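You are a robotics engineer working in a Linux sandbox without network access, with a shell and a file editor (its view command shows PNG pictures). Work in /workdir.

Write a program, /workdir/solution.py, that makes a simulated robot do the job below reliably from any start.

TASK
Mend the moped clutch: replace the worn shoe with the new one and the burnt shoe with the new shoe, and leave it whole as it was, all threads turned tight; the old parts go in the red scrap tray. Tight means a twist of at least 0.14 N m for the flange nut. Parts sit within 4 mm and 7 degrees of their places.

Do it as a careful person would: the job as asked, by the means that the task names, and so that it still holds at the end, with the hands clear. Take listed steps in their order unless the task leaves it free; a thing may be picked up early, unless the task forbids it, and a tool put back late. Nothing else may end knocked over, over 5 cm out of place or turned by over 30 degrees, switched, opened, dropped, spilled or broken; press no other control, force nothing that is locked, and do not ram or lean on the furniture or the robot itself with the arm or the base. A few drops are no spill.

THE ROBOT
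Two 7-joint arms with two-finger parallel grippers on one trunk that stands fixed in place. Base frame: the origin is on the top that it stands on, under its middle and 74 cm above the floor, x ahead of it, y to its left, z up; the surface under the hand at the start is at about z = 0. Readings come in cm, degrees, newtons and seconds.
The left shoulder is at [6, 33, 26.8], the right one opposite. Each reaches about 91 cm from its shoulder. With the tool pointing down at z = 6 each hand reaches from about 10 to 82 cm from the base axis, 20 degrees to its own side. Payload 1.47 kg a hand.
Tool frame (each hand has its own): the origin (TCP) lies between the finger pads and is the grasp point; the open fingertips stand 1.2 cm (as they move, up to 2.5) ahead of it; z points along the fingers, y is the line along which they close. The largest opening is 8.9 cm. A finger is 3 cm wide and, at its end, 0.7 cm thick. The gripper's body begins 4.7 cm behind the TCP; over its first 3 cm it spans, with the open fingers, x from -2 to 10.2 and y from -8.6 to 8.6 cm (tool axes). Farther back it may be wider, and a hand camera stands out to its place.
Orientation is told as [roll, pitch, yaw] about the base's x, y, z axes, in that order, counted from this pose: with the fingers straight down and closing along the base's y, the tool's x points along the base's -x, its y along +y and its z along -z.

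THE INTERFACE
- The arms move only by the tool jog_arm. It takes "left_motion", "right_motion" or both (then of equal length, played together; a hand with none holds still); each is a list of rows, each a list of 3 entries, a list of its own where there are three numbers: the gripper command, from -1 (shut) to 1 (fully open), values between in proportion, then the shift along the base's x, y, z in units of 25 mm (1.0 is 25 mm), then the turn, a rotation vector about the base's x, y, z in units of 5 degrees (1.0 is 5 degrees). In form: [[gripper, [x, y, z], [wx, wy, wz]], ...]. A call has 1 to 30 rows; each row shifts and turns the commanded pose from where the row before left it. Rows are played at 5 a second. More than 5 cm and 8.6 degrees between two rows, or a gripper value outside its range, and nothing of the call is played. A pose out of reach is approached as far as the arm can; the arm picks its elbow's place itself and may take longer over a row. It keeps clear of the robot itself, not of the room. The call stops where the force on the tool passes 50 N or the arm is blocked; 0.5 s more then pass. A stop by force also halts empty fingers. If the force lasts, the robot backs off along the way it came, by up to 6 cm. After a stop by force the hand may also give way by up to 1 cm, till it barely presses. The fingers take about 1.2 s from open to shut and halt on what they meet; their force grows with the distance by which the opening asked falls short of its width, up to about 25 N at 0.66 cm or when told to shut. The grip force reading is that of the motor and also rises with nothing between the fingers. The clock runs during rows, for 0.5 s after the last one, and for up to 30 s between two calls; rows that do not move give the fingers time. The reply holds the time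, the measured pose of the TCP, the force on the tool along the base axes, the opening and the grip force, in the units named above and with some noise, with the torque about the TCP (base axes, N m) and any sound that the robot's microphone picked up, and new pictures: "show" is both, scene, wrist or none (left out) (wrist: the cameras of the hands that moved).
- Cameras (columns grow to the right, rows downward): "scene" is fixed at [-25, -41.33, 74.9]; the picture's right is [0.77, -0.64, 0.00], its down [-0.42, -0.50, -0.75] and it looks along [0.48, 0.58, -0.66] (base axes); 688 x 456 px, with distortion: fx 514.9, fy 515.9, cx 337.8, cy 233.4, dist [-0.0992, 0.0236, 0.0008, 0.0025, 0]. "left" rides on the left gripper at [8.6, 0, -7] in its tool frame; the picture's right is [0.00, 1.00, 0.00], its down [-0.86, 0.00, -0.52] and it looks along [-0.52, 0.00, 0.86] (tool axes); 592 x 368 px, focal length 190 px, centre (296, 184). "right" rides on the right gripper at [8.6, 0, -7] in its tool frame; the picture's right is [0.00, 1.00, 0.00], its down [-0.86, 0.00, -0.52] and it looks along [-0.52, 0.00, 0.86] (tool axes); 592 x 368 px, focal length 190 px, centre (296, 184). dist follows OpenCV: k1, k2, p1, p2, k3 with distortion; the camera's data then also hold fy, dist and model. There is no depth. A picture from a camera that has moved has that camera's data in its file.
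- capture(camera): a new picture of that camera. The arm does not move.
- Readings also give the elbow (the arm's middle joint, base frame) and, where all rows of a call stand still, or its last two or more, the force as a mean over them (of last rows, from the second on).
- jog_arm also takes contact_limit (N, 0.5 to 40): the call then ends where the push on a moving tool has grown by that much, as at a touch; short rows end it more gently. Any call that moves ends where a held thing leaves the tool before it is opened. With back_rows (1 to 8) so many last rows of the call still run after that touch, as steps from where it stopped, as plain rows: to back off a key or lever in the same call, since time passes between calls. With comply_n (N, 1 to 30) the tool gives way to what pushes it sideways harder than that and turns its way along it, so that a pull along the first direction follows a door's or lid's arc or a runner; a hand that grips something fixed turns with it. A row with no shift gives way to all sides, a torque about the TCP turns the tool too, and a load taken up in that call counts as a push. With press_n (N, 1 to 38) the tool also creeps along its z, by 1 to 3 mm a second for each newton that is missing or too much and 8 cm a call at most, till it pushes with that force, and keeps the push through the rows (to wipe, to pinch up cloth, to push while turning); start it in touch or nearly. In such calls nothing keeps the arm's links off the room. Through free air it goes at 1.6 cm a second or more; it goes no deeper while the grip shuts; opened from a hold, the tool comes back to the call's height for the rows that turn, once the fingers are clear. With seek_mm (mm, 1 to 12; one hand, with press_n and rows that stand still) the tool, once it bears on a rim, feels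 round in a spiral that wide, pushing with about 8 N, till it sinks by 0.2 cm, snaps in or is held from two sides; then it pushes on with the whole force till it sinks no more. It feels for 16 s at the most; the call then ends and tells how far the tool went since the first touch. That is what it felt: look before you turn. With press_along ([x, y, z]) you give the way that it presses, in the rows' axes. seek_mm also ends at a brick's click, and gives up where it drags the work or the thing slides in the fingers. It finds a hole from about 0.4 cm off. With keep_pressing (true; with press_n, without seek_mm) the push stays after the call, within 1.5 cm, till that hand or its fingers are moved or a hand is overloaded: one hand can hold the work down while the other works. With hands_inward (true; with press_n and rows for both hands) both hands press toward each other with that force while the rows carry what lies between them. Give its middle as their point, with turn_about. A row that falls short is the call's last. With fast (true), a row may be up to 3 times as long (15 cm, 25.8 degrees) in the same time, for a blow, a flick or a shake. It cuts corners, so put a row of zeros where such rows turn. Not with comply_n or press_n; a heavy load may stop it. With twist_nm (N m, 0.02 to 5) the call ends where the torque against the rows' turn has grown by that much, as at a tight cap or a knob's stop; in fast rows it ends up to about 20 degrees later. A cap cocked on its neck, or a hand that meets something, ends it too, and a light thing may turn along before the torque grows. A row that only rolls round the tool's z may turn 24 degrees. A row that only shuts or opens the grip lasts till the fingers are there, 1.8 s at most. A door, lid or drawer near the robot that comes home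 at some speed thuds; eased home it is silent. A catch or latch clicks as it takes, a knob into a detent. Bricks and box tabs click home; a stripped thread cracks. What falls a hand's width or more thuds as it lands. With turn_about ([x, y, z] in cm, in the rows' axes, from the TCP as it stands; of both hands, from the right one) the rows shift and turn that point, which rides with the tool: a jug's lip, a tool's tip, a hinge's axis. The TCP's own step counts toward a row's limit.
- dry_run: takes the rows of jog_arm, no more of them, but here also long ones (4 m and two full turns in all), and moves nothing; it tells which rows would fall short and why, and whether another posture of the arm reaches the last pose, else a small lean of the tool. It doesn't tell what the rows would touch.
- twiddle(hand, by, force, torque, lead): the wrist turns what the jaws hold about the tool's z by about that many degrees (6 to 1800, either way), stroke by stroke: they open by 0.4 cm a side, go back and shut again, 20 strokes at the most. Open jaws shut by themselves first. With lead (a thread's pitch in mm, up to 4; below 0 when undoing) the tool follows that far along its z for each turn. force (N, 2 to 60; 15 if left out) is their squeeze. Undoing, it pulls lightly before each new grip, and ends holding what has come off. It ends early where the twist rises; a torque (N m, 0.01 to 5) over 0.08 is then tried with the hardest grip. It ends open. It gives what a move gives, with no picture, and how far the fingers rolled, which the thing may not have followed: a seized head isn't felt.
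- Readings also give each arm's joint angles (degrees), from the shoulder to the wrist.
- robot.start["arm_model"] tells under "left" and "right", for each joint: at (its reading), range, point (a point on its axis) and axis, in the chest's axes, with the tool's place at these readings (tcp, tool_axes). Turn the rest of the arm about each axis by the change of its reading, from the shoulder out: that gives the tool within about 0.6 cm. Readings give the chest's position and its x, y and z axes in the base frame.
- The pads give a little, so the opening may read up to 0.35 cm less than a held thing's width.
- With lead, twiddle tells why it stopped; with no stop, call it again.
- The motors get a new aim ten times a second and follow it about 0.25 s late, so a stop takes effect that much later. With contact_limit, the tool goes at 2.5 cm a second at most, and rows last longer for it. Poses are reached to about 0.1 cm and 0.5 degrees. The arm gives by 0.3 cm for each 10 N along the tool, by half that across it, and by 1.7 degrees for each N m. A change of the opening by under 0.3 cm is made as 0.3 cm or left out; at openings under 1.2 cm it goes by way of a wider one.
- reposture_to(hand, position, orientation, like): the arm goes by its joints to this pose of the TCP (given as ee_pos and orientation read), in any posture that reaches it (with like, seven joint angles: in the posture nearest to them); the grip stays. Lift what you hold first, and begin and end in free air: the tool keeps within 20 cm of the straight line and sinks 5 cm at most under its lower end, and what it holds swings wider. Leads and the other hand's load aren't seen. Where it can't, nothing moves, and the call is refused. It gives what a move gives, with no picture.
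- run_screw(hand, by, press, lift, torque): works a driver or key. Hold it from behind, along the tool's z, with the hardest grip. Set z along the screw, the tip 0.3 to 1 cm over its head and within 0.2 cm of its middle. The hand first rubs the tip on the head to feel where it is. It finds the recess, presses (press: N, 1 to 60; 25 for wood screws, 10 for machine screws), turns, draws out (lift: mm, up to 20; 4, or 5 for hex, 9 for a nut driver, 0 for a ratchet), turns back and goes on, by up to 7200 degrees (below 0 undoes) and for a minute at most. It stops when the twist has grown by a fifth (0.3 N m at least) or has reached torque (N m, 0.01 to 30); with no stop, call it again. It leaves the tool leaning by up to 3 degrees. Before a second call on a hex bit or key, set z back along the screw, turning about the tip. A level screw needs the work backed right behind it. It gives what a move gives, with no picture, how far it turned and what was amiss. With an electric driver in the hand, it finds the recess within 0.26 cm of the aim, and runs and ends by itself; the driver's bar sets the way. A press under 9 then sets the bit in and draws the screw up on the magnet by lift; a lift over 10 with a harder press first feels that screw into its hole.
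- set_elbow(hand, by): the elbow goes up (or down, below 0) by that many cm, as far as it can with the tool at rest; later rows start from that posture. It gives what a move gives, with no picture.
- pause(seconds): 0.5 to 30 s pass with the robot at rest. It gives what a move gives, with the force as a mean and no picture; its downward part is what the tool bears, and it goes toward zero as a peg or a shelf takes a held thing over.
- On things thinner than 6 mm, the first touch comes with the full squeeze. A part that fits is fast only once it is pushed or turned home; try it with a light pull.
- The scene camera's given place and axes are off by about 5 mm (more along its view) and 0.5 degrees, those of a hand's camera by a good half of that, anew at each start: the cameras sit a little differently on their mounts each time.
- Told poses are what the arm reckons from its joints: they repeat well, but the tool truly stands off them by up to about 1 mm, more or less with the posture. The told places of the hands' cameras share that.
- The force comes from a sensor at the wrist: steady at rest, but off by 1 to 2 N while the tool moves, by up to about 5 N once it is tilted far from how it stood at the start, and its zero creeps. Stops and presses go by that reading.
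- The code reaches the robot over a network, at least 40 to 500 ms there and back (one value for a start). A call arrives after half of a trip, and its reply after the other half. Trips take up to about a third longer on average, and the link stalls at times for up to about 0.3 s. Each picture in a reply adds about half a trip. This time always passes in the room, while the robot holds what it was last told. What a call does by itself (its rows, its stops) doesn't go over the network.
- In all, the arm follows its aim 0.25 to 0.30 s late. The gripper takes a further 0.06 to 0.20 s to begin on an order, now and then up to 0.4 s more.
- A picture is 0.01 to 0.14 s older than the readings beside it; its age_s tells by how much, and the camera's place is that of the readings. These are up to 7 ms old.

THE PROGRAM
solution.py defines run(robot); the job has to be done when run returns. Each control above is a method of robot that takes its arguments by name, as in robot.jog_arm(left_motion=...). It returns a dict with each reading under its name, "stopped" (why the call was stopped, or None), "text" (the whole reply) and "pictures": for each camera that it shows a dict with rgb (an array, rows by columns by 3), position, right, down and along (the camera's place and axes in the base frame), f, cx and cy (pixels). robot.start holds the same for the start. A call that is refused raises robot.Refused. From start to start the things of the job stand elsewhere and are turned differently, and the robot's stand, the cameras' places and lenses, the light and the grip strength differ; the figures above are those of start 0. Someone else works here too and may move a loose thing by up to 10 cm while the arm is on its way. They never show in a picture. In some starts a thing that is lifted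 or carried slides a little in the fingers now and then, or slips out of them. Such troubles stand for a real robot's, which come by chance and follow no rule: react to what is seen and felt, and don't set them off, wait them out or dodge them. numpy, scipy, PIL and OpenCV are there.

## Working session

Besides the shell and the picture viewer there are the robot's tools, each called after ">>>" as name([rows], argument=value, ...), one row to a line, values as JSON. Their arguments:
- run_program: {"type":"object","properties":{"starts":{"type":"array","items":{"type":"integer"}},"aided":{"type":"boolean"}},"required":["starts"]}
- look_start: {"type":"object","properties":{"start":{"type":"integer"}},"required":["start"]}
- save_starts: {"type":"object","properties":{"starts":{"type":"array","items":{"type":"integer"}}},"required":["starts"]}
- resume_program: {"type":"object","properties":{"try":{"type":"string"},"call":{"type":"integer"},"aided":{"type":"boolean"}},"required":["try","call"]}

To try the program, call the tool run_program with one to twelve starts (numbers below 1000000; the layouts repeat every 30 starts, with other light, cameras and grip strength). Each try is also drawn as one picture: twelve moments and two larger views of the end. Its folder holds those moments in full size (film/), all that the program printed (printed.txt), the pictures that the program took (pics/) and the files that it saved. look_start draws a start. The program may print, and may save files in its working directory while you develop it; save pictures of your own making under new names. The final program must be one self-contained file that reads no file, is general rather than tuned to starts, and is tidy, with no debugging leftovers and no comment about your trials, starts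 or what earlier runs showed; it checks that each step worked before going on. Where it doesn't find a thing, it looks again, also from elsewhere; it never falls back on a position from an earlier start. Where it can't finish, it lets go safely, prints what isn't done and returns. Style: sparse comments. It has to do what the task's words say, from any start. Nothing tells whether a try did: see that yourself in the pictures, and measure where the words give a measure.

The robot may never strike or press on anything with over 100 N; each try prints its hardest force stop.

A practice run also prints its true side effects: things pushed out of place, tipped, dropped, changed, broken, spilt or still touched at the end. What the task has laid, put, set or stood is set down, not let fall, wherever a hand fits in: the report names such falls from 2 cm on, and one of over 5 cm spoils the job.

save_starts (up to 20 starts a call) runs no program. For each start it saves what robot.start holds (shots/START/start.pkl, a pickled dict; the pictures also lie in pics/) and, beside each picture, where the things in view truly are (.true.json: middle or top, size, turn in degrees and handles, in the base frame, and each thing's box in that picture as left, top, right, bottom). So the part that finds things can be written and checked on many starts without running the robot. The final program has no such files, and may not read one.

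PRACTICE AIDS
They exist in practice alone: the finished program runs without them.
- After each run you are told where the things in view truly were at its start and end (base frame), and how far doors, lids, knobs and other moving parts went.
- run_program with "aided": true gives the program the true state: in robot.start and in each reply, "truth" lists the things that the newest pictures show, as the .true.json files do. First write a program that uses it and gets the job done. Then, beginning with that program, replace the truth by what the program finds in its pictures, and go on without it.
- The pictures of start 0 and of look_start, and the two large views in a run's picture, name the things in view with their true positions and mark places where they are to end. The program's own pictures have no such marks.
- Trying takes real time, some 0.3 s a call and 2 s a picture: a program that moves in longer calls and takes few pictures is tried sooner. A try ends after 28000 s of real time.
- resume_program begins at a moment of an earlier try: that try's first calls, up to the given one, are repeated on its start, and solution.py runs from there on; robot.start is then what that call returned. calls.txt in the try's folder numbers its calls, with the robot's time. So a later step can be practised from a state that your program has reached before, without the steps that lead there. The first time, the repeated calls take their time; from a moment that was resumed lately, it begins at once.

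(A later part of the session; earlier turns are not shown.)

```bash
cd /workdir && ls && wc -l src/*.py && cat src/a_arm.py
```

```text
c1.py
cases.txt
devlib.py
dl.sh
e1.py
e10.py
e11.py
e12.py
e13.py
e14.py
e15.py
e16.py
e17.py
e18.py
e2.py
e3.py
e4.py
e5.py
e6.py
e7.py
e8.py
e9.py
ed.py
elib.py
elist.pkl
final.sh
g1.py
g2.py
g3.py
geo.py
k1.py
k2.py
k3.py
lib.py
lint.py
mk.sh
mk2.sh
mk3.sh
mont.py
o1.py
old
ortho.py
p1.py
p2.py
p3.py
p4.py
p5.py
pics
plib.py
runs
se.py
sh.sh
shoes_list.txt
shots
show.py
solution.py
src
start0
t1.py
t10.py
t11.py
t12.py
t13.py
t14.py
t15.py
t16.py
t17.py
t18.py
t19.py
t2.py
t20.py
t21.py
t22.py
t23.py
t24.py
t25.py
t26.py
t27.py
t28.py
t29.py
t3.py
t30.py
t31.py
t32.py
t33.py
t34.py
t35.py
t36.py
t37.py
t38.py
t39.py
t4.py
t40.py
t41.py
t42.py
t43.py
t44.py
t45.py
t46.py
t47.py
t48.py
t5.py
t6.py
t7.py
t8.py
t9.py
truth.py
v
x1.py
x2.py
x3.py
x4.py
x5.py
xdrill.py
xdrill2.py
xins.py
   329 src/a_arm.py
   476 src/b_vision.py
   158 src/c_bench.py
   556 src/d_worker.py
   101 src/dev.py
     8 src/dev0.py
   298 src/e_repair.py
    16 src/f_run.py
  1942 total
"""Replaces both shoes of the moped clutch with the left arm, guided by its hand camera.

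Lengths are in cm, angles in degrees, and poses are 4 x 4 matrices in the base frame.
"""
import itertools
from contextlib import suppress
from functools import cached_property, partial

import cv2
import numpy as np
from scipy.ndimage import gaussian_filter1d
from scipy.sparse import csgraph, csr_matrix
from scipy.spatial import ConvexHull
from scipy.spatial.distance import cdist
from scipy.spatial.transform import Rotation


class Mishap(Exception):
    """A step did not work out."""


class FellShort(Mishap):
    """The arm could not follow its path."""


class Dropped(Mishap):
    """The held part has left the fingers."""


# ---------------------------------------------------------------- poses

DOWN = np.diag([-1., 1., -1., 1.])
EYE = np.eye(4)
inv = np.linalg.inv
norm = np.linalg.norm


def spin(vector):
    T = np.eye(4)
    T[:3, :3] = cv2.Rodrigues(np.radians(np.array(vector, float)))[0]
    return T


def pose(x=0., y=0., z=0., yaw=0.):
    T = spin([0, 0, yaw])
    T[:3, 3] = x, y, z
    return T


def tool(x, y, z, yaw, pitch=0.):
    return pose(x, y, z, yaw) @ spin([0, pitch, 0]) @ DOWN


def nudge(six):
    return pose(*six[:3]) @ spin(six[3:])


def raised(T, by):
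    return pose(z=by) @ T


def at_height(T, z):
    return raised(T, z - T[2, 3])


def apply(T, points):
    return np.asarray(points, float) @ T[:3, :3].T + T[:3, 3]


def wrap(angle, period=360):
    return (angle + period / 2) % period - period / 2


def polar(radius, angle, z=0.):
    a = np.radians(angle)
    return np.stack(np.broadcast_arrays(radius * np.cos(a), radius * np.sin(a), z), -1)


def yaw_of(T):
    return np.degrees(np.arctan2(-T[0, 1], T[1, 1]))


def tilt_of(T):
    return np.degrees(np.arccos(np.clip(T[2, 2], -1, 1)))


def level(T):
    return pose(*T[:3, 3], yaw_of(T))


def apart(A, B):
    return norm(A[:2, 3] - B[:2, 3])


def difference(A, B):
    """Shift and rotation vector from A to B along the base axes."""
    return B[:3, 3] - A[:3, 3], np.degrees(cv2.Rodrigues(B[:3, :3] @ A[:3, :3].T)[0].ravel())


def line(A, B, step=2.5, turn=8.):
    shift, rotation = difference(A, B)
    n = int(max(1, np.ceil(norm(shift) / step), np.ceil(norm(rotation) / turn)))
    return [pose(*(A[:3, 3] + shift * k / n)) @ spin(rotation * k / n) @ pose(*-A[:3, 3]) @ A
            for k in range(1, n + 1)]


def angles_of(T):
    R = T @ DOWN
    return np.degrees([np.arctan2(R[2, 1], R[2, 2]), -np.arcsin(R[2, 0]), np.arctan2(R[1, 0], R[0, 0])])


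# ---------------------------------------------------------------- the arm

OPEN = 8.9
WRIST = pose(z=-25)


def fingertip(width):
    return np.interp(width, [0, 2, 4, 6, OPEN], [2.48, 2.52, 2.45, 2.11, 1.25])


def finger_points(width, side):
    tip = fingertip(width)
    profile = [(0, tip), (.7, tip), (1.4, tip - 1), (2.1, -2.3), (3.1, -3.3), (4.2, -4.6), (0, -4.6)]
    return np.array([(x, side * (width / 2 + y), z) for x in (-1.4, -.5, .5, 1.4) for y, z in profile])


def hand_points(width):
    """Points on the underside of the gripper, its camera and the wrist, in the tool frame."""
    body = [(x, y, -4.7) for x in np.linspace(-2, 10.2, 9) for y in np.linspace(-3, 3, 5)]
    wrist = [polar(5.2, np.arange(0, 360, 20), z) for z in (-9, -14, -19, -24, -29)]
    return np.vstack([finger_points(width, 1), finger_points(width, -1), body, [(10.5, -3, -9), (10.5, 3, -9)], *wrist])


class Arm:
    def __init__(self, robot, hand):
        self.robot, self.hand, self.reply = robot, hand, robot.start
        model = self.reply['arm_model'][hand]
        self.shoulder = (np.array(model['point'][0]) @ self.reply['chest axes'] + self.reply['chest position'])[:2]
        self.sense = np.sign(model['axis'][0][2])
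        self.aim, self.opening, self.held_width = self.pose, self.width, 0

    def reading(self, name):
        return np.array(self.reply[f'{self.hand}_{name}'], float)

    @property
    def pose(self):
        roll, pitch, yaw = self.reading('orientation')
        return pose(*self.reading('ee_pos'), yaw) @ spin([0, pitch, 0]) @ spin([roll, 0, 0]) @ DOWN

    @property
    def z(self):
        return self.reading('ee_pos')[2]

    @property
    def width(self):
        return float(self.reading('width'))

    # ---- postures

    def bearing(self, T):
        """Distance and direction from the shoulder."""
        x, y = T[:2, 3] - self.shoulder
        return np.hypot(x, y), np.degrees(np.arctan2(y, x))

    def roll(self, T):
        """The last joint's angle at T with the elbow upright."""
        return wrap(yaw_of(T) - self.bearing(T @ WRIST)[1] - 180)

    def over(self, T, z, roll=0, nearest=0):
        """The tool pointing down at height z over T, but no nearer to the shoulder than nearest."""
        reach, bearing = self.bearing(T)
        return tool(*self.shoulder + polar(max(reach, nearest), bearing)[:2], z, bearing + 180 + roll)

    def strain(self, T):
        """Grows as the wrist gets too near or far, straightens or bends sideways, and as the last joint nears its end."""
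        wrist = T @ WRIST
        reach, bearing = self.bearing(wrist)
        forearm = pose(yaw=bearing) @ spin([0, 24 - 1.85 * wrist[2, 3], 0])
        outward, sideways, _ = T[:3, 2] @ forearm[:3, :3]
        folded = np.clip(21.5 - reach, 0, 1.5)  # the elbow is at its end stop
        return (1.2 * max(0, 22 - reach, reach - 67) ** 2 + 14 * folded + 1200 * max(0, outward + .33) ** 2
                + 15 * sideways ** 2 + (self.roll(T) / 105) ** 6)

    @property
    def wrist_flipped(self):
        return self.reading('joint angles')[5] < 0

    @property
    def swivel(self):
        """How far the arm is from its posture with the elbow upright."""
        joints = self.reading('joint angles')
        return max(abs(joints[2]), abs(joints[4]) - 60, 180 * self.wrist_flipped)

    # ---- moves

    def call(self, name, **arguments):
        """Runs a control and returns why it stopped, or ''."""
        self.reply = getattr(self.robot, name)(**arguments)
        stopped = self.reply['stopped'] or ''
        shift, rotation = difference(self.aim, self.pose)
        if stopped or norm(shift) > .3 or norm(rotation) > 1.5:
            self.aim = self.pose
        else:  # moving the aim part of the way to the reading works off a steady error without hunting
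            self.aim = pose(*(self.aim[:3, 3] + .5 * shift)) @ spin(.4 * rotation) @ pose(*-self.aim[:3, 3]) @ self.aim
        if self.held_width and (self.width < min(.25, self.held_width / 2) or 'left the tool' in stopped):
            self.held_width = 0
            raise Dropped('a part slipped out of the fingers')
        return stopped

    def rows(self, path):
        command = float(np.clip(2 * self.opening / OPEN - 1, -1, 1))
        steps = [difference(A, B) for A, B in zip([self.aim] + path, path)]
        return {self.hand + '_motion': [[command, (shift / 2.5).tolist(), (turn / 5).tolist()] for shift, turn in steps]}

    def play(self, path, **options):
        rows, self.aim = self.rows(path), path[-1]
        return self.call('jog_arm', **rows, **options)

    def follow(self, path, **options):
        """Plays a list of poses; True if a touch ended it."""
        catch_ups = 2
        while path:
            part, path = path[:30], path[30:]
            stopped = self.play(part, **options)
            if stopped and 'left the tool' not in stopped:
                if 'contact_limit' in options:
                    return True
                raise (FellShort if 'near the other' in stopped else Mishap)(f'the arm was stopped ({stopped})')
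            gaps = [max(norm(shift), norm(rotation) / 4) for shift, rotation in (difference(self.pose, T) for T in part)]
            if gaps[-1] > 1 and (stopped or not options):
                note('   lag', gaps[-1], fmt(self.pose), self.reading('joint angles').round())
                k, catch_ups = int(np.argmin(gaps)), catch_ups - 1
                if catch_ups < 0 or gaps[k] > 6 or norm(self.reading('wrist_force')) > 15:
                    raise FellShort('the arm did not get to its place')
                path = line(self.aim, part[k], .7, 3) + part[k + 1:] + path
        return False

    def lean_along(self, path):
        """Plays poses that lean far a few at a time, and lifts the elbow whenever it swings out."""
        for k in range(0, len(path), 3):
            self.follow(path[k:k + 3])
            if self.swivel > 30:
                with suppress(self.robot.Refused):
                    self.call('set_elbow', hand=self.hand, by=20)

    def reaches(self, path):
        try:
            reply = self.robot.dry_run(**self.rows(path[::-1][::int(np.ceil(len(path) / 30))][::-1]))
        except self.robot.Refused:
            return False
        return 'fall short' not in reply['text']

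    def go(self, goal, step=2.5):
        self.follow(line(self.aim, goal, step))

    def settle(self, goal, within=.04, limit=10):
        for _ in range(5):
            shift, rotation = difference(self.pose, goal)
            if norm(shift[:2]) < within and abs(shift[2]) < .15 and norm(rotation) < .5:
                break
            if self.follow(line(self.aim, goal, .5, 3), contact_limit=limit):
                break

    def lower(self, goal, limit=3., step=.25):
        """Goes to goal, slowly at the end; True if it touched something on the way."""
        path = line(self.aim, goal, step)
        slow = min(len(path) - 1, 3)
        if slow:
            path = path[:-slow] + line(path[-slow - 1], goal, .1)
        return self.follow(path, contact_limit=limit)

    def grip(self, opening):
        self.opening, self.held_width = opening, 0
        self.play([self.aim] * 2)
        return self.width

    def reposture(self, goal, most=180):
        """Goes to goal and brings the elbow upright, in stages of at most that angle so that the hand keeps its place."""
        reach, bearing = self.bearing(goal @ WRIST)
        joints, upright = [0, 1, 2, 4, 6], [self.sense * bearing, 2 * reach - goal[2, 3] - 72, 0, 0, self.roll(goal)]
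        for stages in range(1 if self.wrist_flipped else int(self.swivel / 25) + 1, 0, -1):
            if self.swivel > most * stages:
                raise FellShort('the elbow does not come upright')
            like = self.reading('joint angles')
            like[5] = abs(like[5])
            like[joints] += (upright - like[joints]) / stages
            self.aim = goal
            try:
                self.call('reposture_to', hand=self.hand, position=goal[:3, 3].tolist(),
                          orientation=angles_of(goal).tolist(), like=like.tolist())
                note('   reposture', like.round(), self.reading('joint angles').round(), self.reply['stopped'])
            except self.robot.Refused as reason:
                self.aim = self.pose
                if stages == 1:
                    raise FellShort(f'the {self.hand} arm could not change its posture ({reason})')

    # ---- ways, given as reach, bearing, the tool's turn against the bearing, its lean and its height

    def unfold(self, T):
        reach, bearing = self.bearing(T)
        last_joint = wrap(self.roll(T) + self.reading('joint angles')[6] - self.roll(self.pose))
        turn = last_joint + 180 + wrap(yaw_of(T) - bearing - last_joint - 180)
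        return np.array([reach, bearing, turn, *difference(DOWN, inv(level(T)) @ T)[1], T[2, 3]])

    def fold(self, way):
        """The poses along a way."""
        T = np.tile(EYE, (len(way), 1, 1))
        yaws = Rotation.from_rotvec(np.outer(way[:, 1] + way[:, 2], [0, 0, 1]), degrees=True)
        T[:, :3, :3] = (yaws * Rotation.from_rotvec(way[:, 3:6], degrees=True)).as_matrix()
        T[:, :3, 3] = polar(way[:, 0], way[:, 1], way[:, 6]) + [*self.shoulder, 0]
        return T @ DOWN

    @staticmethod
    def spans(A, B):
        """Level distance and angle between stations of a way."""
        change = B - A
        return (np.hypot(change[..., 0], np.radians(change[..., 1]) * (A + B)[..., 0] / 2),
                abs(change[..., 1] + change[..., 2]) + norm(change[..., 3:6], axis=-1))

    def pace(self, way, step, turn=8.):
        """A way in even stages of at most that step (one, or one for each leg) and turn."""
        distance, angle = self.spans(way[:-1], way[1:])
        times = np.r_[0, np.maximum(np.hypot(distance, np.diff(way[:, 6])) / step, angle / turn).cumsum()]
        stages = np.linspace(0, times[-1], int(times[-1]) + 2)
        return np.transpose([np.interp(stages, times, column) for column in way.T])

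    def sweep(self, goal, step):
        return list(self.fold(self.pace(np.array([self.unfold(self.aim), self.unfold(goal)]), step))[1:])
```

```bash
cd /workdir && cat src/d_worker.py
```

```text
# ---------------------------------------------------------------- handling

BENCH, ROOMY = (-8, 56, -40, 50), np.array([30, 5])
AHEAD = pose(z=-3.2)
LOOKOUTS = [tool(26, 18, 30, 0, 31), tool(24, -6, 30, 0, 31), tool(36, -10, 29, 180), tool(36, 12, 29, 180),
            tool(33, 34, 29, 180), tool(28, 22, 29, 90), tool(16, 10, 29, 130), tool(28, -16, 29, 90)]
LEANS = [DOWN @ spin([roll, pitch, 0]) for roll in range(-52, 53, 13) for pitch in range(-65, 66, 5)]


class Worker:
    """Looks for parts and moves them with the left arm."""

    def __init__(self, robot):
        self.robot = robot
        self.arm = Arm(robot, 'left')
        self.camera_error = EYE
        self.parts, self.chance = [], np.random.default_rng(0)
        self.floor = self.plate = self.tray = self.held_by = None

    @property
    def load(self):
        return next((part for part in self.parts if part.holder is self.arm), None)

    def solids(self, but=()):
        return [solid for part in self.parts if part not in but and part.holder not in but for solid in part.solids]

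    def look(self):
        picture = self.robot.capture(camera='left')['pictures']['left']
        return View(picture, self.camera_error, self.arm.pose, self.arm.width)

    # ---- getting about

    def glide(self, goal, end=None):
        arm, leaning = self.arm, tilt_of(goal @ DOWN) > 35
        self.floor.update(self.solids(but=[arm]))
        with suppress(FellShort):
            for path in Route(arm, self.floor, self.load, goal).paths():
                low = max(T[2, 3] for T in path) < max(30, goal[2, 3], arm.z) + 2
                awkward = leaning and max(map(arm.strain, path)) > max(arm.strain(arm.aim), 20) + 10
                if low and not awkward and arm.reaches(path + ([] if end is None else line(goal, end))):
                    note('   path', len(path), ' '.join('%.0f' % T[2, 3] for T in path) if self.load else '')
                    (arm.lean_along if leaning else arm.follow)(path)
                    note('   at', fmt(arm.pose), arm.reading('joint angles').round())
                    return True
        return False

    def rise(self, z):
        """Goes up to z at least; after the first few cm the tool also turns straight down."""
        arm = self.arm
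        clear, top = raised(arm.aim, np.clip(z - arm.z, 0, 3)), at_height(level(arm.aim), max(arm.z, z)) @ DOWN
        with suppress(FellShort):
            arm.follow(line(arm.aim, clear) + line(clear, top))

    def straighten(self):
        """Brings the elbow upright again, at the nearest place that is easy for the arm."""
        arm = self.arm
        self.floor.update(self.solids(but=[arm]))
        easy = arm.over(arm.aim, arm.z, np.clip(arm.roll(arm.aim), -130, 130), 24)
        lift = self.floor.lift(easy[None], Route(arm, self.floor, self.load, easy).points, np.array([9]), 3.3)[0]
        easy = raised(easy, max(lift + 2, 0))
        with suppress(FellShort):
            if arm.swivel < 120 and self.glide(easy):
                return arm.reposture(easy, 35)
        middle = arm.over(self.plate.pose, 30)
        if arm.swivel > 40 or not self.glide(middle):
            self.rise(28)
        arm.reposture(middle)

    def travel(self, goal, end=None):
        """Goes to goal over everything in the way; False if goal, or end after it, is out of reach."""
        if self.arm.swivel < (65 if self.load else 40) and self.glide(goal, end):
            return True
        if self.arm.swivel < 15:
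            return False
        self.straighten()
        return self.glide(goal, end)

    def must_travel(self, goal):
        if not self.travel(goal):
            raise Mishap('there is no way to a place that the hand has to get to')

    def overviews(self):
        """Pictures of the whole bench from above."""
        arm = self.arm
        self.rise(30)
        if not self.load:
            arm.opening = OPEN
        arm.reposture(LOOKOUTS[0])
        for lookout in LOOKOUTS:
            path = arm.sweep(lookout, 4.5)
            if arm.reaches(path):
                arm.follow(path)
                yield self.look()

    # ---- finding things

    def sightings(self, shape, views, area=BENCH, height=0., cell=.3):
        """Distinct poses at which the views show a shape, the surest first."""
        found = []
        for view in views:
            for score, T in spot(shape, view, area, height, cell):
                hiding = [apply(T, solid) for solid in shape.solids + shape.covers]
                fit = Fit([(shape, EYE)], [view], T, (.5, .5, 0, 0, 0, 6), hiding, (4, 3, 2, 1.5))
                if fit.good:
                    found.append((score * fit.share ** 2, fit.pose))
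        ranked = [T for _, T in sorted(found, key=lambda sighting: -sighting[0])]
        return [T for k, T in enumerate(ranked) if all(apart(T, other) > shape.spacing / 2 for other in ranked[:k])]

    def refit(self, part, views, spread, reaches=(6, 4, 2.5, 1.5)):
        """Corrects the pose of a part that is about where it is thought to be."""
        fit = Fit([(part.shape, EYE)], views, part.pose, spread, self.solids(), reaches)
        note('refit', part.name, fit, part.pose)
        if fit.good:
            part.place(fit.pose, part.holder)
        return fit.good

    def sight_clutch(self):
        """Takes a picture and sets the clutch where it is for the arm's present posture."""
        view = self.look()
        self.refit(self.plate, [view], (.1, .1, .07, 0, 0, .1))
        return view

    def sight_load(self, view):
        """Finds how the held part sits in the fingers."""
        part, pinch = self.load, self.arm.pose @ pose(z=1.7)
        shape, held = part.shape, inv(pinch) @ part.pose

        def fitted(offset):
            solids = [apply(pinch @ offset, solid) for solid in shape.solids]
            return Fit([(shape, offset)], [view], pinch, shape.play, solids, (10, 7, 4, 2.5, 1.5)), offset

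        fit, offset = fitted(held)
        if not fit.good:
            slides = map(nudge, itertools.product((0, .6, -.6), [0], (0, .5, 1.1), [0], (0, 10, -10), [0]))
            fit, offset = max((fitted(slide @ held @ turn) for slide in slides for turn in shape.turns),
                              key=lambda option: option[0].good * option[0].share * option[0].count)
        note('held', part.name, fit, pinch, fmt(inv(held) @ offset))
        if fit.good:
            part.place(fit.pose @ offset, self.arm)
        return fit.good

    def recognise(self, part, view, reach):
        """Looks in one picture for a loose part within reach of where it was."""
        shape, was = part.shape, part.pose
        if self.refit(part, [view], (.4, .4, .03, 0, 0, 4)):
            return True
        x, y = was[:2, 3]
        twins = [other.pose for other in self.parts if other.shape is shape and other is not part]
        area = (max(x - reach, BENCH[0]), min(x + reach, BENCH[1]), max(y - reach, BENCH[2]), min(y + reach, BENCH[3]))
        for T in self.sightings(shape, [view], area):
            if all(apart(T, twin) > shape.spacing / 2 for twin in twins):
                part.lay(T, was)
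                note('   moved', part.name, fmt(was), fmt(part.pose))
                return True
        return False

    def search(self, part):
        if not any(self.recognise(part, view, 99) for view in self.overviews()):
            raise Mishap(f'the {part.name} is not to be seen')

    def circle(self, T, height, rolls, back=0.):
        """Pictures of a place from several sides; if too few can be had, also from where the arm has more room."""
        arm, views, (x, y) = self.arm, [], ROOMY - T[:2, 3]
        self.floor.update(self.solids(but=[arm]))
        for aside in polar(np.array([0, 7, 14]), np.degrees(np.arctan2(y, x))):
            if len(views) < len(rolls) / 2:
                stations = [arm.over(pose(*aside) @ T, height, roll, 23) @ pose(x=back) for roll in rolls]
                free = [station for station in stations if self.floor.room(apply(station, hand_points(OPEN))) > 0]
                views += [self.look() for station in free if self.travel(station)]
        return views

    def evidence(self, part, view):
        """For each of the part's hues, how much each pixel speaks for that hue of the part being there."""
        others = [other for other in self.parts if other is not part]
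        known, unknown = view.cover(self.solids(but=[part]) + ROBOT), self.floor.unknown(view)
        ends = view.cover([apply(self.tray.pose, end) for end in TRAY.ends]) & ~view.fingers
        bare, images = ~known & ~unknown, []
        for hue in part.shape.hues:
            alike = view.cover([s for other in others if hue in other.shape.hues for s in other.solids] + ROBOT, 2)
            has = cv2.morphologyEx(view.colours[hue], cv2.MORPH_CLOSE, np.ones((4, 4), np.uint8))
            has = np.maximum(has, .8 * bare * (1 - view.colours['mat']))
            sure = np.where(alike | unknown, .05, 1)
            if hue in PLATE.hues:
                above = [s for other in others if other is not self.plate for s in other.solids]
                plate = view.cover([apply(self.plate.pose, oblong(4.9, 6.7, .8))], 0) & ~view.cover(above)
                tops = view.cover([solid[solid[:, 2] > solid[:, 2].max() - .1] for solid in above], -1)
                has, sure = np.where(plate, has * view.unlike(plate), has), np.where(plate | tops, 1, sure)
            if hue in ('plain', 'brass') and ends.any():
                sure = np.where(ends, sure * view.darker(ends), sure)
            images.append(np.where(view.fingers, 0, has * sure - (1 - has) * np.where(bare, 1, .5)).astype(np.float32))
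        return images

    def rested(self, shape, T):
        """A pose near T at which a shape lies still on the bare mat, or T where it leans on something."""
        up = max(shape.rests, key=lambda up: up @ T[2, :3])
        turn = np.degrees(np.cross(T[:3, :3] @ up, [0, 0, 1]))
        middle, body = apply(T, shape.middle), apply(T, shape.points)
        level_pose = pose(*middle) @ spin(turn) @ pose(*-middle) @ T
        level_pose = raised(level_pose, -apply(level_pose, shape.points)[:, 2].min())
        moved = abs(apply(level_pose, shape.points) - body)[:, 2].max()
        return level_pose if moved < (.35 if self.floor.under(body, 1).any() else .8) else T

    def examine(self, part, views, reach):
        """Finds how a fallen part lies within reach of where it is thought to be, and how sure that is."""
        shape = part.shape
        self.floor.update(self.solids(but=[part]))
        evidence, found = [self.evidence(part, view) for view in views], []
        for tilt in (0, 90, 180):
            guess, score = match_outline(shape, views, evidence, part.pose, reach, self.floor, tilt)
            for T in (self.rested(shape, guess @ alike) for alike in shape.lookalikes):
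                fit = Fit([(shape, EYE)], views, T, (.3, .3, .3, 5, 5, 5), self.solids(but=[part]), (4, 3, 2, 1.5))
                T = self.rested(shape, fit.pose) if fit.good else T
                doubts = (fit.share < .6 and abs(T[2, 2]) > .9) + sum(T[2, :3] @ was[2, :3] > .7 for was in part.missed_at)
                found.append((score + .5 * max(fit.share - .55, 0) * fit.good - .08 * doubts, score, T))
        _, score, T = max(found, key=lambda option: option[0])
        return T, score

    def unhidden(self, part, views):
        """The views in which nothing stands before a part, or all of them if those are too few."""
        self.floor.update(self.solids(but=[part]))
        middle = apply(part.pose, part.shape.middle)
        clear = [view for view in views if self.floor.room(np.linspace(middle, view.camera[:3, 3], 30)[2:]) >= 0]
        return clear if len(clear) > 1 else views

    def catch_up(self, part, views):
        """Finds the large loose parts again, which may have been moved, so that they are not taken for the part."""
        for other in self.parts:
            if other.upright and other.shape in (SHOE, BELL) and other.shape is not part.shape:
                any(self.recognise(other, view, 10) for view in views)

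    def locate(self, part):
        """Finds a part that may have fallen anywhere: near where it was, about the clutch, or on the whole bench."""
        was, sides, found = at_height(level(part.pose), 0), (130, 45, -45, -130), []
        self.rise(19)
        self.arm.opening = OPEN
        for centre, pictures, reach in ((was, partial(self.circle, was, 19, sides), 22),
                                        (self.plate.pose, partial(self.circle, self.plate.pose, 17, sides, 4), 10),
                                        (was, self.overviews, 45)):
            part.place(centre)
            views = list(pictures())
            self.catch_up(part, views)
            T, score = self.examine(part, views, reach) if len(views) > 1 else (was, 0)
            part.place(T)
            if score > 0 and (not part.upright or part.shape in (NUT, SPRING) or score < .3):
                body = apply(T, part.shape.points)
                views = self.circle(pose(*body.mean(0)), max(body[:, 2].max() + 7, 13), range(-130, 131, 52), 3)
                T, score = self.examine(part, self.unhidden(part, views), 3) if len(views) > 2 else (T, score / 2)
            found.append((score, T))
            if score > .3:
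                break
        score, T = max(found, key=lambda option: option[0])
        part.place(T if score > .1 else was)
        if score <= .1:
            raise Mishap(f'the {part.name} is not to be seen')
        if part.upright:
            part.lay(T, was)

    # ---- picking up and putting down

    def approach(self, part, grips, rise):
        """Brings the hand to rise before the best of the grips that can be had, and returns that grip, if any."""
        arm, options = self.arm, []
        self.floor.update(self.solids(but=[part, part.holder or part]))
        for grip in grips:
            T = part.pose @ grip.pose
            room, strain = self.floor.room(apply(T, grip.hand)), arm.strain(T)
            if room >= 0 and strain < 60:
                doubt = sum(strain + self.chance.uniform(0, 5) for _ in part.missed_at)
                options.append((grip.cost + strain + doubt + 20 * (grip is not part.grip) + 14 / (room + .25), grip))
        for _, grip in sorted(options, key=lambda option: option[0])[:30]:
            T, arm.opening = part.pose @ grip.pose, grip.opening
            if self.travel(raised(T @ AHEAD, rise - 3.2), T):
                note('approach', part.name, _, len(options), grip.width, fmt(T))
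                return grip
        return None

    def grasp(self, part, grip):
        """Goes down over the part and shuts the fingers; backs off if it is not between them."""
        arm, hover, goal = self.arm, self.arm.aim, part.pose @ grip.pose
        above = at_height(goal @ AHEAD, arm.z)
        arm.follow(line(arm.aim, above) + line(above, goal @ AHEAD, .5), contact_limit=5)
        arm.settle(goal @ AHEAD, .07)
< truncated lines 285-299 >
...hed_property
    def leans(self):
        """The leans of the tool that the arm can take over the mat."""
        places = [pose(*self.arm.shoulder + polar(32, -45)[:2], 4, yaw) for yaw in range(0, 360, 15)]
        return np.array([lean for lean in LEANS if min(self.arm.strain(T @ lean) for T in places) < 11])

    def righted(self, shape, grip, hand, most=66):
        """The pose on the mat, about the origin, that is nearest to upright with the tool leaning by less than most."""
        if tilt_of(grip @ DOWN) < min(most, 30) and apply(grip, hand)[:, 2].min() > -.2:
            return EYE
        poses = self.leans @ inv(grip)
        bottom = (poses[:, 2, :3] @ shape.points.T).min(1) + poses[:, 2, 3]
        gap = np.maximum(bottom - (self.leans[:, 2, :3] @ hand.T).min(1), 0)
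        lean = np.degrees(np.arccos(np.clip(-self.leans[:, 2, 2], -1, 1)))
        slope = np.maximum(abs(poses[:, 2, 0]), abs(self.leans[:, 2, 1]))
        tilt = np.arccos(np.clip(poses[:, 2, 2], -1, 1))
        unfit = np.sum([gap > np.where(tilt < .7, *shape.falls), lean > most, slope > shape.slope], 0)
        if shape.rolls:
            from_rest = np.arccos(np.clip(poses[:, 2, :3] @ shape.rests.T, -1, 1))
            tilt = np.arccos(shape.rests[from_rest.argmin(1), 2].clip(-1, 1)) + 2.4 * from_rest.min(1)
        k = np.argmin(tilt + .1 * gap + 9 * unfit)
        return pose(*-apply(poses[k], shape.points).mean(0)[:2], gap[k] - bottom[k]) @ poses[k]

    def odd_grips(self, part):
        """Grips for a part that lies anyhow, those that let it be turned upright being the cheaper."""
        (skin, normals), T = part.shape.skin, part.pose
        middle, skin = skin.mean(0), skin[normals[:, 2] > -.9]
        on_pad = [*itertools.product((1.1, .7, .4), (0, .7, -.7)), (.3, 1.22), (.3, -1.22)]
        for (point, axis, width), side, lean, (depth, off) in itertools.product(
                part.shape.pinches, (1, -1), (0, 15, -15, 28, -28, 45, -45), on_pad):
            x, y, z = side * T[:3, :3] @ axis
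            if abs(z) < .65:
                opening = max(width + 1.4, 2.2)
                hand = tool(*apply(T, point), np.degrees(np.arctan2(-x, y))) @ spin([np.degrees(np.arcsin(-z)), 0, 0])
                hand = hand @ spin([0, lean, 0]) @ pose(x=off, z=depth - fingertip(width))
                along, across, ahead = apply(inv(hand) @ T, skin).T
                struck = (abs(along) < 1.6) & (ahead < fingertip(width)) & (abs(abs(across) - opening / 2 - 1) < 1.2)
                if not struck.any() and ahead.min() > -4 and self.floor.room(apply(hand, hand_points(width))) >= 0:
                    grip = Grip(inv(T) @ hand, width, opening)
                    tilt = tilt_of(self.righted(part.shape, grip.pose, grip.hand))
                    grip.cost = (.2 * abs(lean) + 35 * abs(z) - 12 * depth + 4 * abs(off) + 2 * norm(middle - point)
                                 + .3 * tilt + 12 * (tilt > 39) + 12 * (tilt > 105) + 35 * (tilt > max(39, tilt_of(T) - 40)))
                    yield grip

    def drag(self, part):
        """Moves a part that leaves no room for the fingers into the open, from behind or else by pressing on it."""
        skin, tip, strokes = apply(part.pose, part.shape.skin[0][:400]), fingertip(0), {}
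        top = skin[np.argmax(skin[:, 2] - .5 * norm(skin[:, :2] - skin.mean(0)[:2], axis=1))]
        fingers = np.vstack([finger_points(0, side) for side in (1, -1)])
        for way in ring(1, n=12):
            cost = 30 * self.floor.crowding(skin, 3.5 * way) + self.chance.uniform(0, 20)
            for back, yaw, lean in itertools.product((0, 1.3, 2, 3, 4), range(0, 360, 30), (0, 15, -15, 30, -30)):
                hand = tool(*top - back * way - [0, 0, .6 * (back > 0)], yaw, lean) @ pose(1.3 * np.sign(lean), 0, -tip)
                along, across, ahead = apply(inv(hand), skin).T
                struck = (abs(along) < 1.6) & (ahead < tip) & (abs(across) < .8 + .7 * np.minimum(tip - ahead, 2))
                in_line = (abs(np.cross(way, skin - top)[:, 2]) < .7) & (skin[:, 2] > top[2] - .5)
                if not back or ((top - skin[in_line]) @ way > back - 2.5).any() and not struck.any():
                    shift = (3.5 + (back > 0)) * way
                    crowding = self.floor.crowding(apply(hand, fingers), shift)
                    touch = Grip(inv(part.pose) @ hand, 0, 0, cost + 60 * crowding + .5 * abs(lean) + 30 * (back == 0))
                    strokes[touch] = shift, back == 0
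        arm, touch = self.arm, self.approach(part, strokes, 5)
        if not touch:
            raise Mishap(f'the {part.name} is out of reach')
        goal, (shift, pressing) = part.pose @ touch.pose, strokes[touch]
        arm.follow(line(arm.aim, raised(goal, 1.5), .8), contact_limit=4)
        arm.lower(raised(goal, -.8 * pressing), 2)
        options = dict(press_n=3, press_along=[0, 0, -1]) if pressing else dict(contact_limit=8)
        arm.play(line(arm.aim, pose(*shift) @ arm.aim, .25), **options)
        note('dragged', part.name, shift, pressing, fmt(goal), fmt(arm.pose), arm.reply['stopped'])
        arm.go(raised(arm.aim, 3), .6)

    def make_room(self, part):
        """Takes away a loose part that is in the way of the fingers, or else moves the part itself."""
        body = apply(part.pose, part.shape.points)
        for other in self.parts:
            if other is not part and other.upright and other.shape.grips:
                if cdist(body, apply(other.pose, other.shape.points)).min() < 2.5:
                    grip = self.approach(other, other.shape.grips, 6.5)
                    if grip and self.refit(other, [self.look()], (.4, .4, .03, 0, 0, 4)) and self.grasp(other, grip):
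                        self.draw(other)
                        return self.park(other)
        self.drag(part)

    def pick(self, part):
        """Picks a loose part up, if possible with its own grip."""
        for _ in range(10):
            grip, was = part.upright and self.approach(part, part.shape.grips, 6.5), part.pose
            if grip and self.recognise(part, self.look(), 13):
                shift, rotation = difference(was @ grip.pose, part.pose @ grip.pose)
                if norm(shift) < 1.2 and norm(rotation) < 10 and self.grasp(part, grip):
                    return
                if len(part.missed_at) < 2:
                    continue
            elif grip:
                part.missed_at.append(was)
            else:
                self.floor.update(self.solids(but=[part]))
                grip = self.approach(part, list(self.odd_grips(part)), 5)
                if not grip:
                    self.make_room(part)
                elif self.grasp(part, grip):
                    return self.draw(part)
            self.locate(part)
        raise Mishap(f'the {part.name} could not be picked up')

    def reach_for(self, part, grips, rise):
        """Hovers over a part on the clutch and takes a close look."""
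        part.grip = self.approach(part, grips, rise)
        if not part.grip:
            raise Mishap(f'the {part.name} is out of reach')
        self.refit(part, [self.sight_clutch()], (.1, .1, .03, 0, 0, 2), (3, 2, 1.5))

    def draw(self, part):
        """Lifts the held part straight off what it lies on."""
        rise = part.shape.rise + .5 if apart(part.pose, self.plate.pose) < 6 else 2
        if self.arm.follow(line(self.arm.aim, raised(self.arm.aim, rise), .35), contact_limit=20):
            self.release(part, part.pose)
            raise Mishap(f'the {part.name} is stuck')

    def lift_off(self, part):
        for _ in range(3):
            self.reach_for(part, part.shape.grips[:part.shape.seated_grips], 6)
            if self.grasp(part, part.grip):
                return self.draw(part)
        raise Mishap(f'the {part.name} could not be gripped')

    def fetch(self, part):
        """Gets the part in hand from wherever it is."""
        if part.holder is self.plate:
            self.lift_off(part)
        elif part is not self.load:
            self.pick(part)

    def release(self, part, T, holder=None):
        part.place(T, holder)
        self.arm.grip(self.held_by.opening)
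        with suppress(FellShort):
            self.arm.follow(line(self.arm.aim, raised(self.arm.aim @ pose(z=-2.5), .5), .6))

    def let_go(self):
        """After a slip: lowers what may still hang in the fingers, and finds the part."""
        arm, part = self.arm, self.load
        part.place(part.pose)
        width = arm.grip(0)
        if width > .15:
            arm.lower(at_height(arm.aim, 3), 3, .4)
            arm.grip(min(width + 1.5, OPEN))
        self.locate(part)

    def set_down(self, part, place, tries):
        """Lowers the held part till it stands; False if it meets something too early. Later tries allow for a slide."""
        arm, hover = self.arm, self.arm.aim
        goal = place @ inv(part.offset)
        if arm.follow(line(arm.aim, raised(goal, min(1.2 + .7 * tries, 3.2)), .4), contact_limit=4):
            arm.go(hover)
            return False
        if tilt_of(place) < 3:
            arm.lower(raised(goal, -.8), 2.5, .18)
        else:  # the force reading wanders while the tool leans far
            arm.lower(raised(goal, -.1), 7, .18)
        note('set down', part.name, arm.z - goal[2, 3], fmt(part.pose), fmt(arm.pose))
        self.release(part, pose(*part.pose[:2, 3] - place[:2, 3]) @ place)
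        return True

    def carry(self, part, *rankings):
        """Carries the held part over the first place in the rankings that is in reach, and returns that place."""
        for places in rankings:
            within = (T for T in places if self.arm.strain(T @ inv(part.offset)) < 12)
            for place in itertools.islice(within, 16):
                goal = place @ inv(part.offset)
                if self.travel(raised(goal, 3.5), goal):
                    return place
        raise Mishap(f'there is no place for the {part.name}')

    def places(self, part, rest):
        """Places on free mat for the held part to rest at, the best first, with room for the hand to take it again."""
        arm, floor, hand, upright, ranked = self.arm, self.floor, rest @ inv(part.offset), tilt_of(rest) < 3, []
        own = part.grip or part.shape.grips[0]
        points = np.vstack([apply(rest, part.shape.points), apply(hand, self.held_by.hand),
                            part.shape.points, apply(own.pose, hand_points(own.opening))]) + [0, 0, .05]
        for x, y in itertools.product(range(10, 52, 2), range(-36, 44, 2)):
            reach, from_other_arm = arm.bearing(pose(x, y))[0], arm.bearing(pose(x, -y))[0]
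            if 23 < reach < 66 and from_other_arm > 22 and floor.room(np.array([[x, y, 0.]])) == 4:
                cost = .3 * apart(pose(x, y), self.plate.pose)
                if not upright:
                    cramped = (floor.under(ring(10.5, centre=(x, y, 0)), 2) > 7).mean()
                    cost = 60 * cramped + .3 * abs(reach - 42) + 3 * max(30 - from_other_arm, 0) + self.chance.uniform(0, 8)
                for turn in range(-180, 180, 30 if upright else 15):
                    T = pose(x, y, 0, yaw_of(arm.pose) - yaw_of(hand) + turn)
                    room = floor.room(apply(T, points))
                    if room > 0:
                        ranked.append((cost + 30 / room + (abs(turn) / 90 if upright else self.chance.uniform(0, 4)), T))
        for _, T in sorted(ranked, key=lambda option: option[0]):
            if not upright or arm.strain(T @ own.pose) < 4:
                yield T @ rest

    def park(self, part):
        """Sets the held part down on free mat, as near to upright as may be."""
        rests = [self.righted(part.shape, inv(part.offset), self.held_by.hand, most) for most in (66, 61, 56, 50, 15)]
        taken = []
        for tries in range(4):
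            self.floor.update(self.solids(but=[self.arm]) + taken)
            place = self.carry(part, *(self.places(part, rest) for rest in rests))
            if self.set_down(part, place, tries):
                if self.held_by not in part.shape.grips:
                    self.locate(part)
                elif not part.upright:
                    part.place(at_height(level(part.pose), 0))
                return
            taken += [apply(place, prism(ring(6), 0, 3))]
        raise Mishap(f'the {part.name} could not be set down')

    def insert(self, part, seat):
        """Lowers the held part onto its seat on the clutch; True if it has gone home."""
        arm, shape = self.arm, part.shape
        self.must_travel(raised(self.plate.pose @ seat @ inv(part.offset), shape.rise + 1.2))
        for tries, miss in enumerate([np.zeros(3)] * 2 + list(ring(.13, n=4))):
            if not self.sight_load(self.sight_clutch()):
                break
            goal, spiral = pose(*miss) @ self.plate.pose @ seat @ inv(part.offset), shape.spirals[tries > 0]
            arm.settle(raised(goal, shape.rise))
            note('insert', part.name, fmt(goal), fmt(arm.pose))
            arm.lower(raised(goal, -.25), shape.push, .15 if shape.rise < 3 else .25)
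            note('   down', arm.z - goal[2, 3], fmt(arm.pose), arm.reading('wrist_force'), arm.reading('moment'))
            if spiral and arm.z > goal[2, 3] + shape.home / 2:
                arm.play([arm.aim] * 2, press_n=shape.push, press_along=[0, 0, -1], seek_mm=spiral)
                note('   sought', arm.z - goal[2, 3], fmt(arm.pose), arm.reply['stopped'])
            if arm.z < goal[2, 3] + shape.home:
                return True
            arm.follow(line(arm.aim, raised(goal, shape.rise + .4), .5))
        return False

    def bring_home(self, part, seat):
        """Ends with the part held on its seat; if the grip is of no use, it is set down and gripped anew."""
        for _ in range(8):
            self.fetch(part)
            if self.held_by is part.grip and self.insert(part, seat):
                return
            self.park(part)
        raise Mishap(f'the {part.name} does not go into its place')

    def sits(self, part, seat, turn=5.):
        """Checks from two sides that a part lies on its seat, and notes where it is."""
        views = self.circle(self.plate.pose, 16, (45, -45))
        if not views:
            raise Mishap('the clutch is not to be seen')
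        self.refit(self.plate, views, (.1, .1, .07, 0, 0, .1))
        seen = self.refit(part, views, (.15, .15, .3, 4, 4, 3))
        error = inv(seat) @ part.offset
        note('sits', part.name, fmt(error))
        if not seen or error[2, 3] > .4 or tilt_of(error) > 5 + 7 * (part.shape is SPRING):
            self.locate(part)
            return False
        part.offset = at_height(level(part.offset), seat[2, 3])
        self.refit(part, views, (.1, .1, .03, 0, 0, 2), (3, 2, 1.5))
        note('     ', part.name, fmt(inv(seat) @ part.offset))
        return apart(seat, part.offset) < .3 and abs(wrap(yaw_of(part.offset) - yaw_of(seat))) < turn
```

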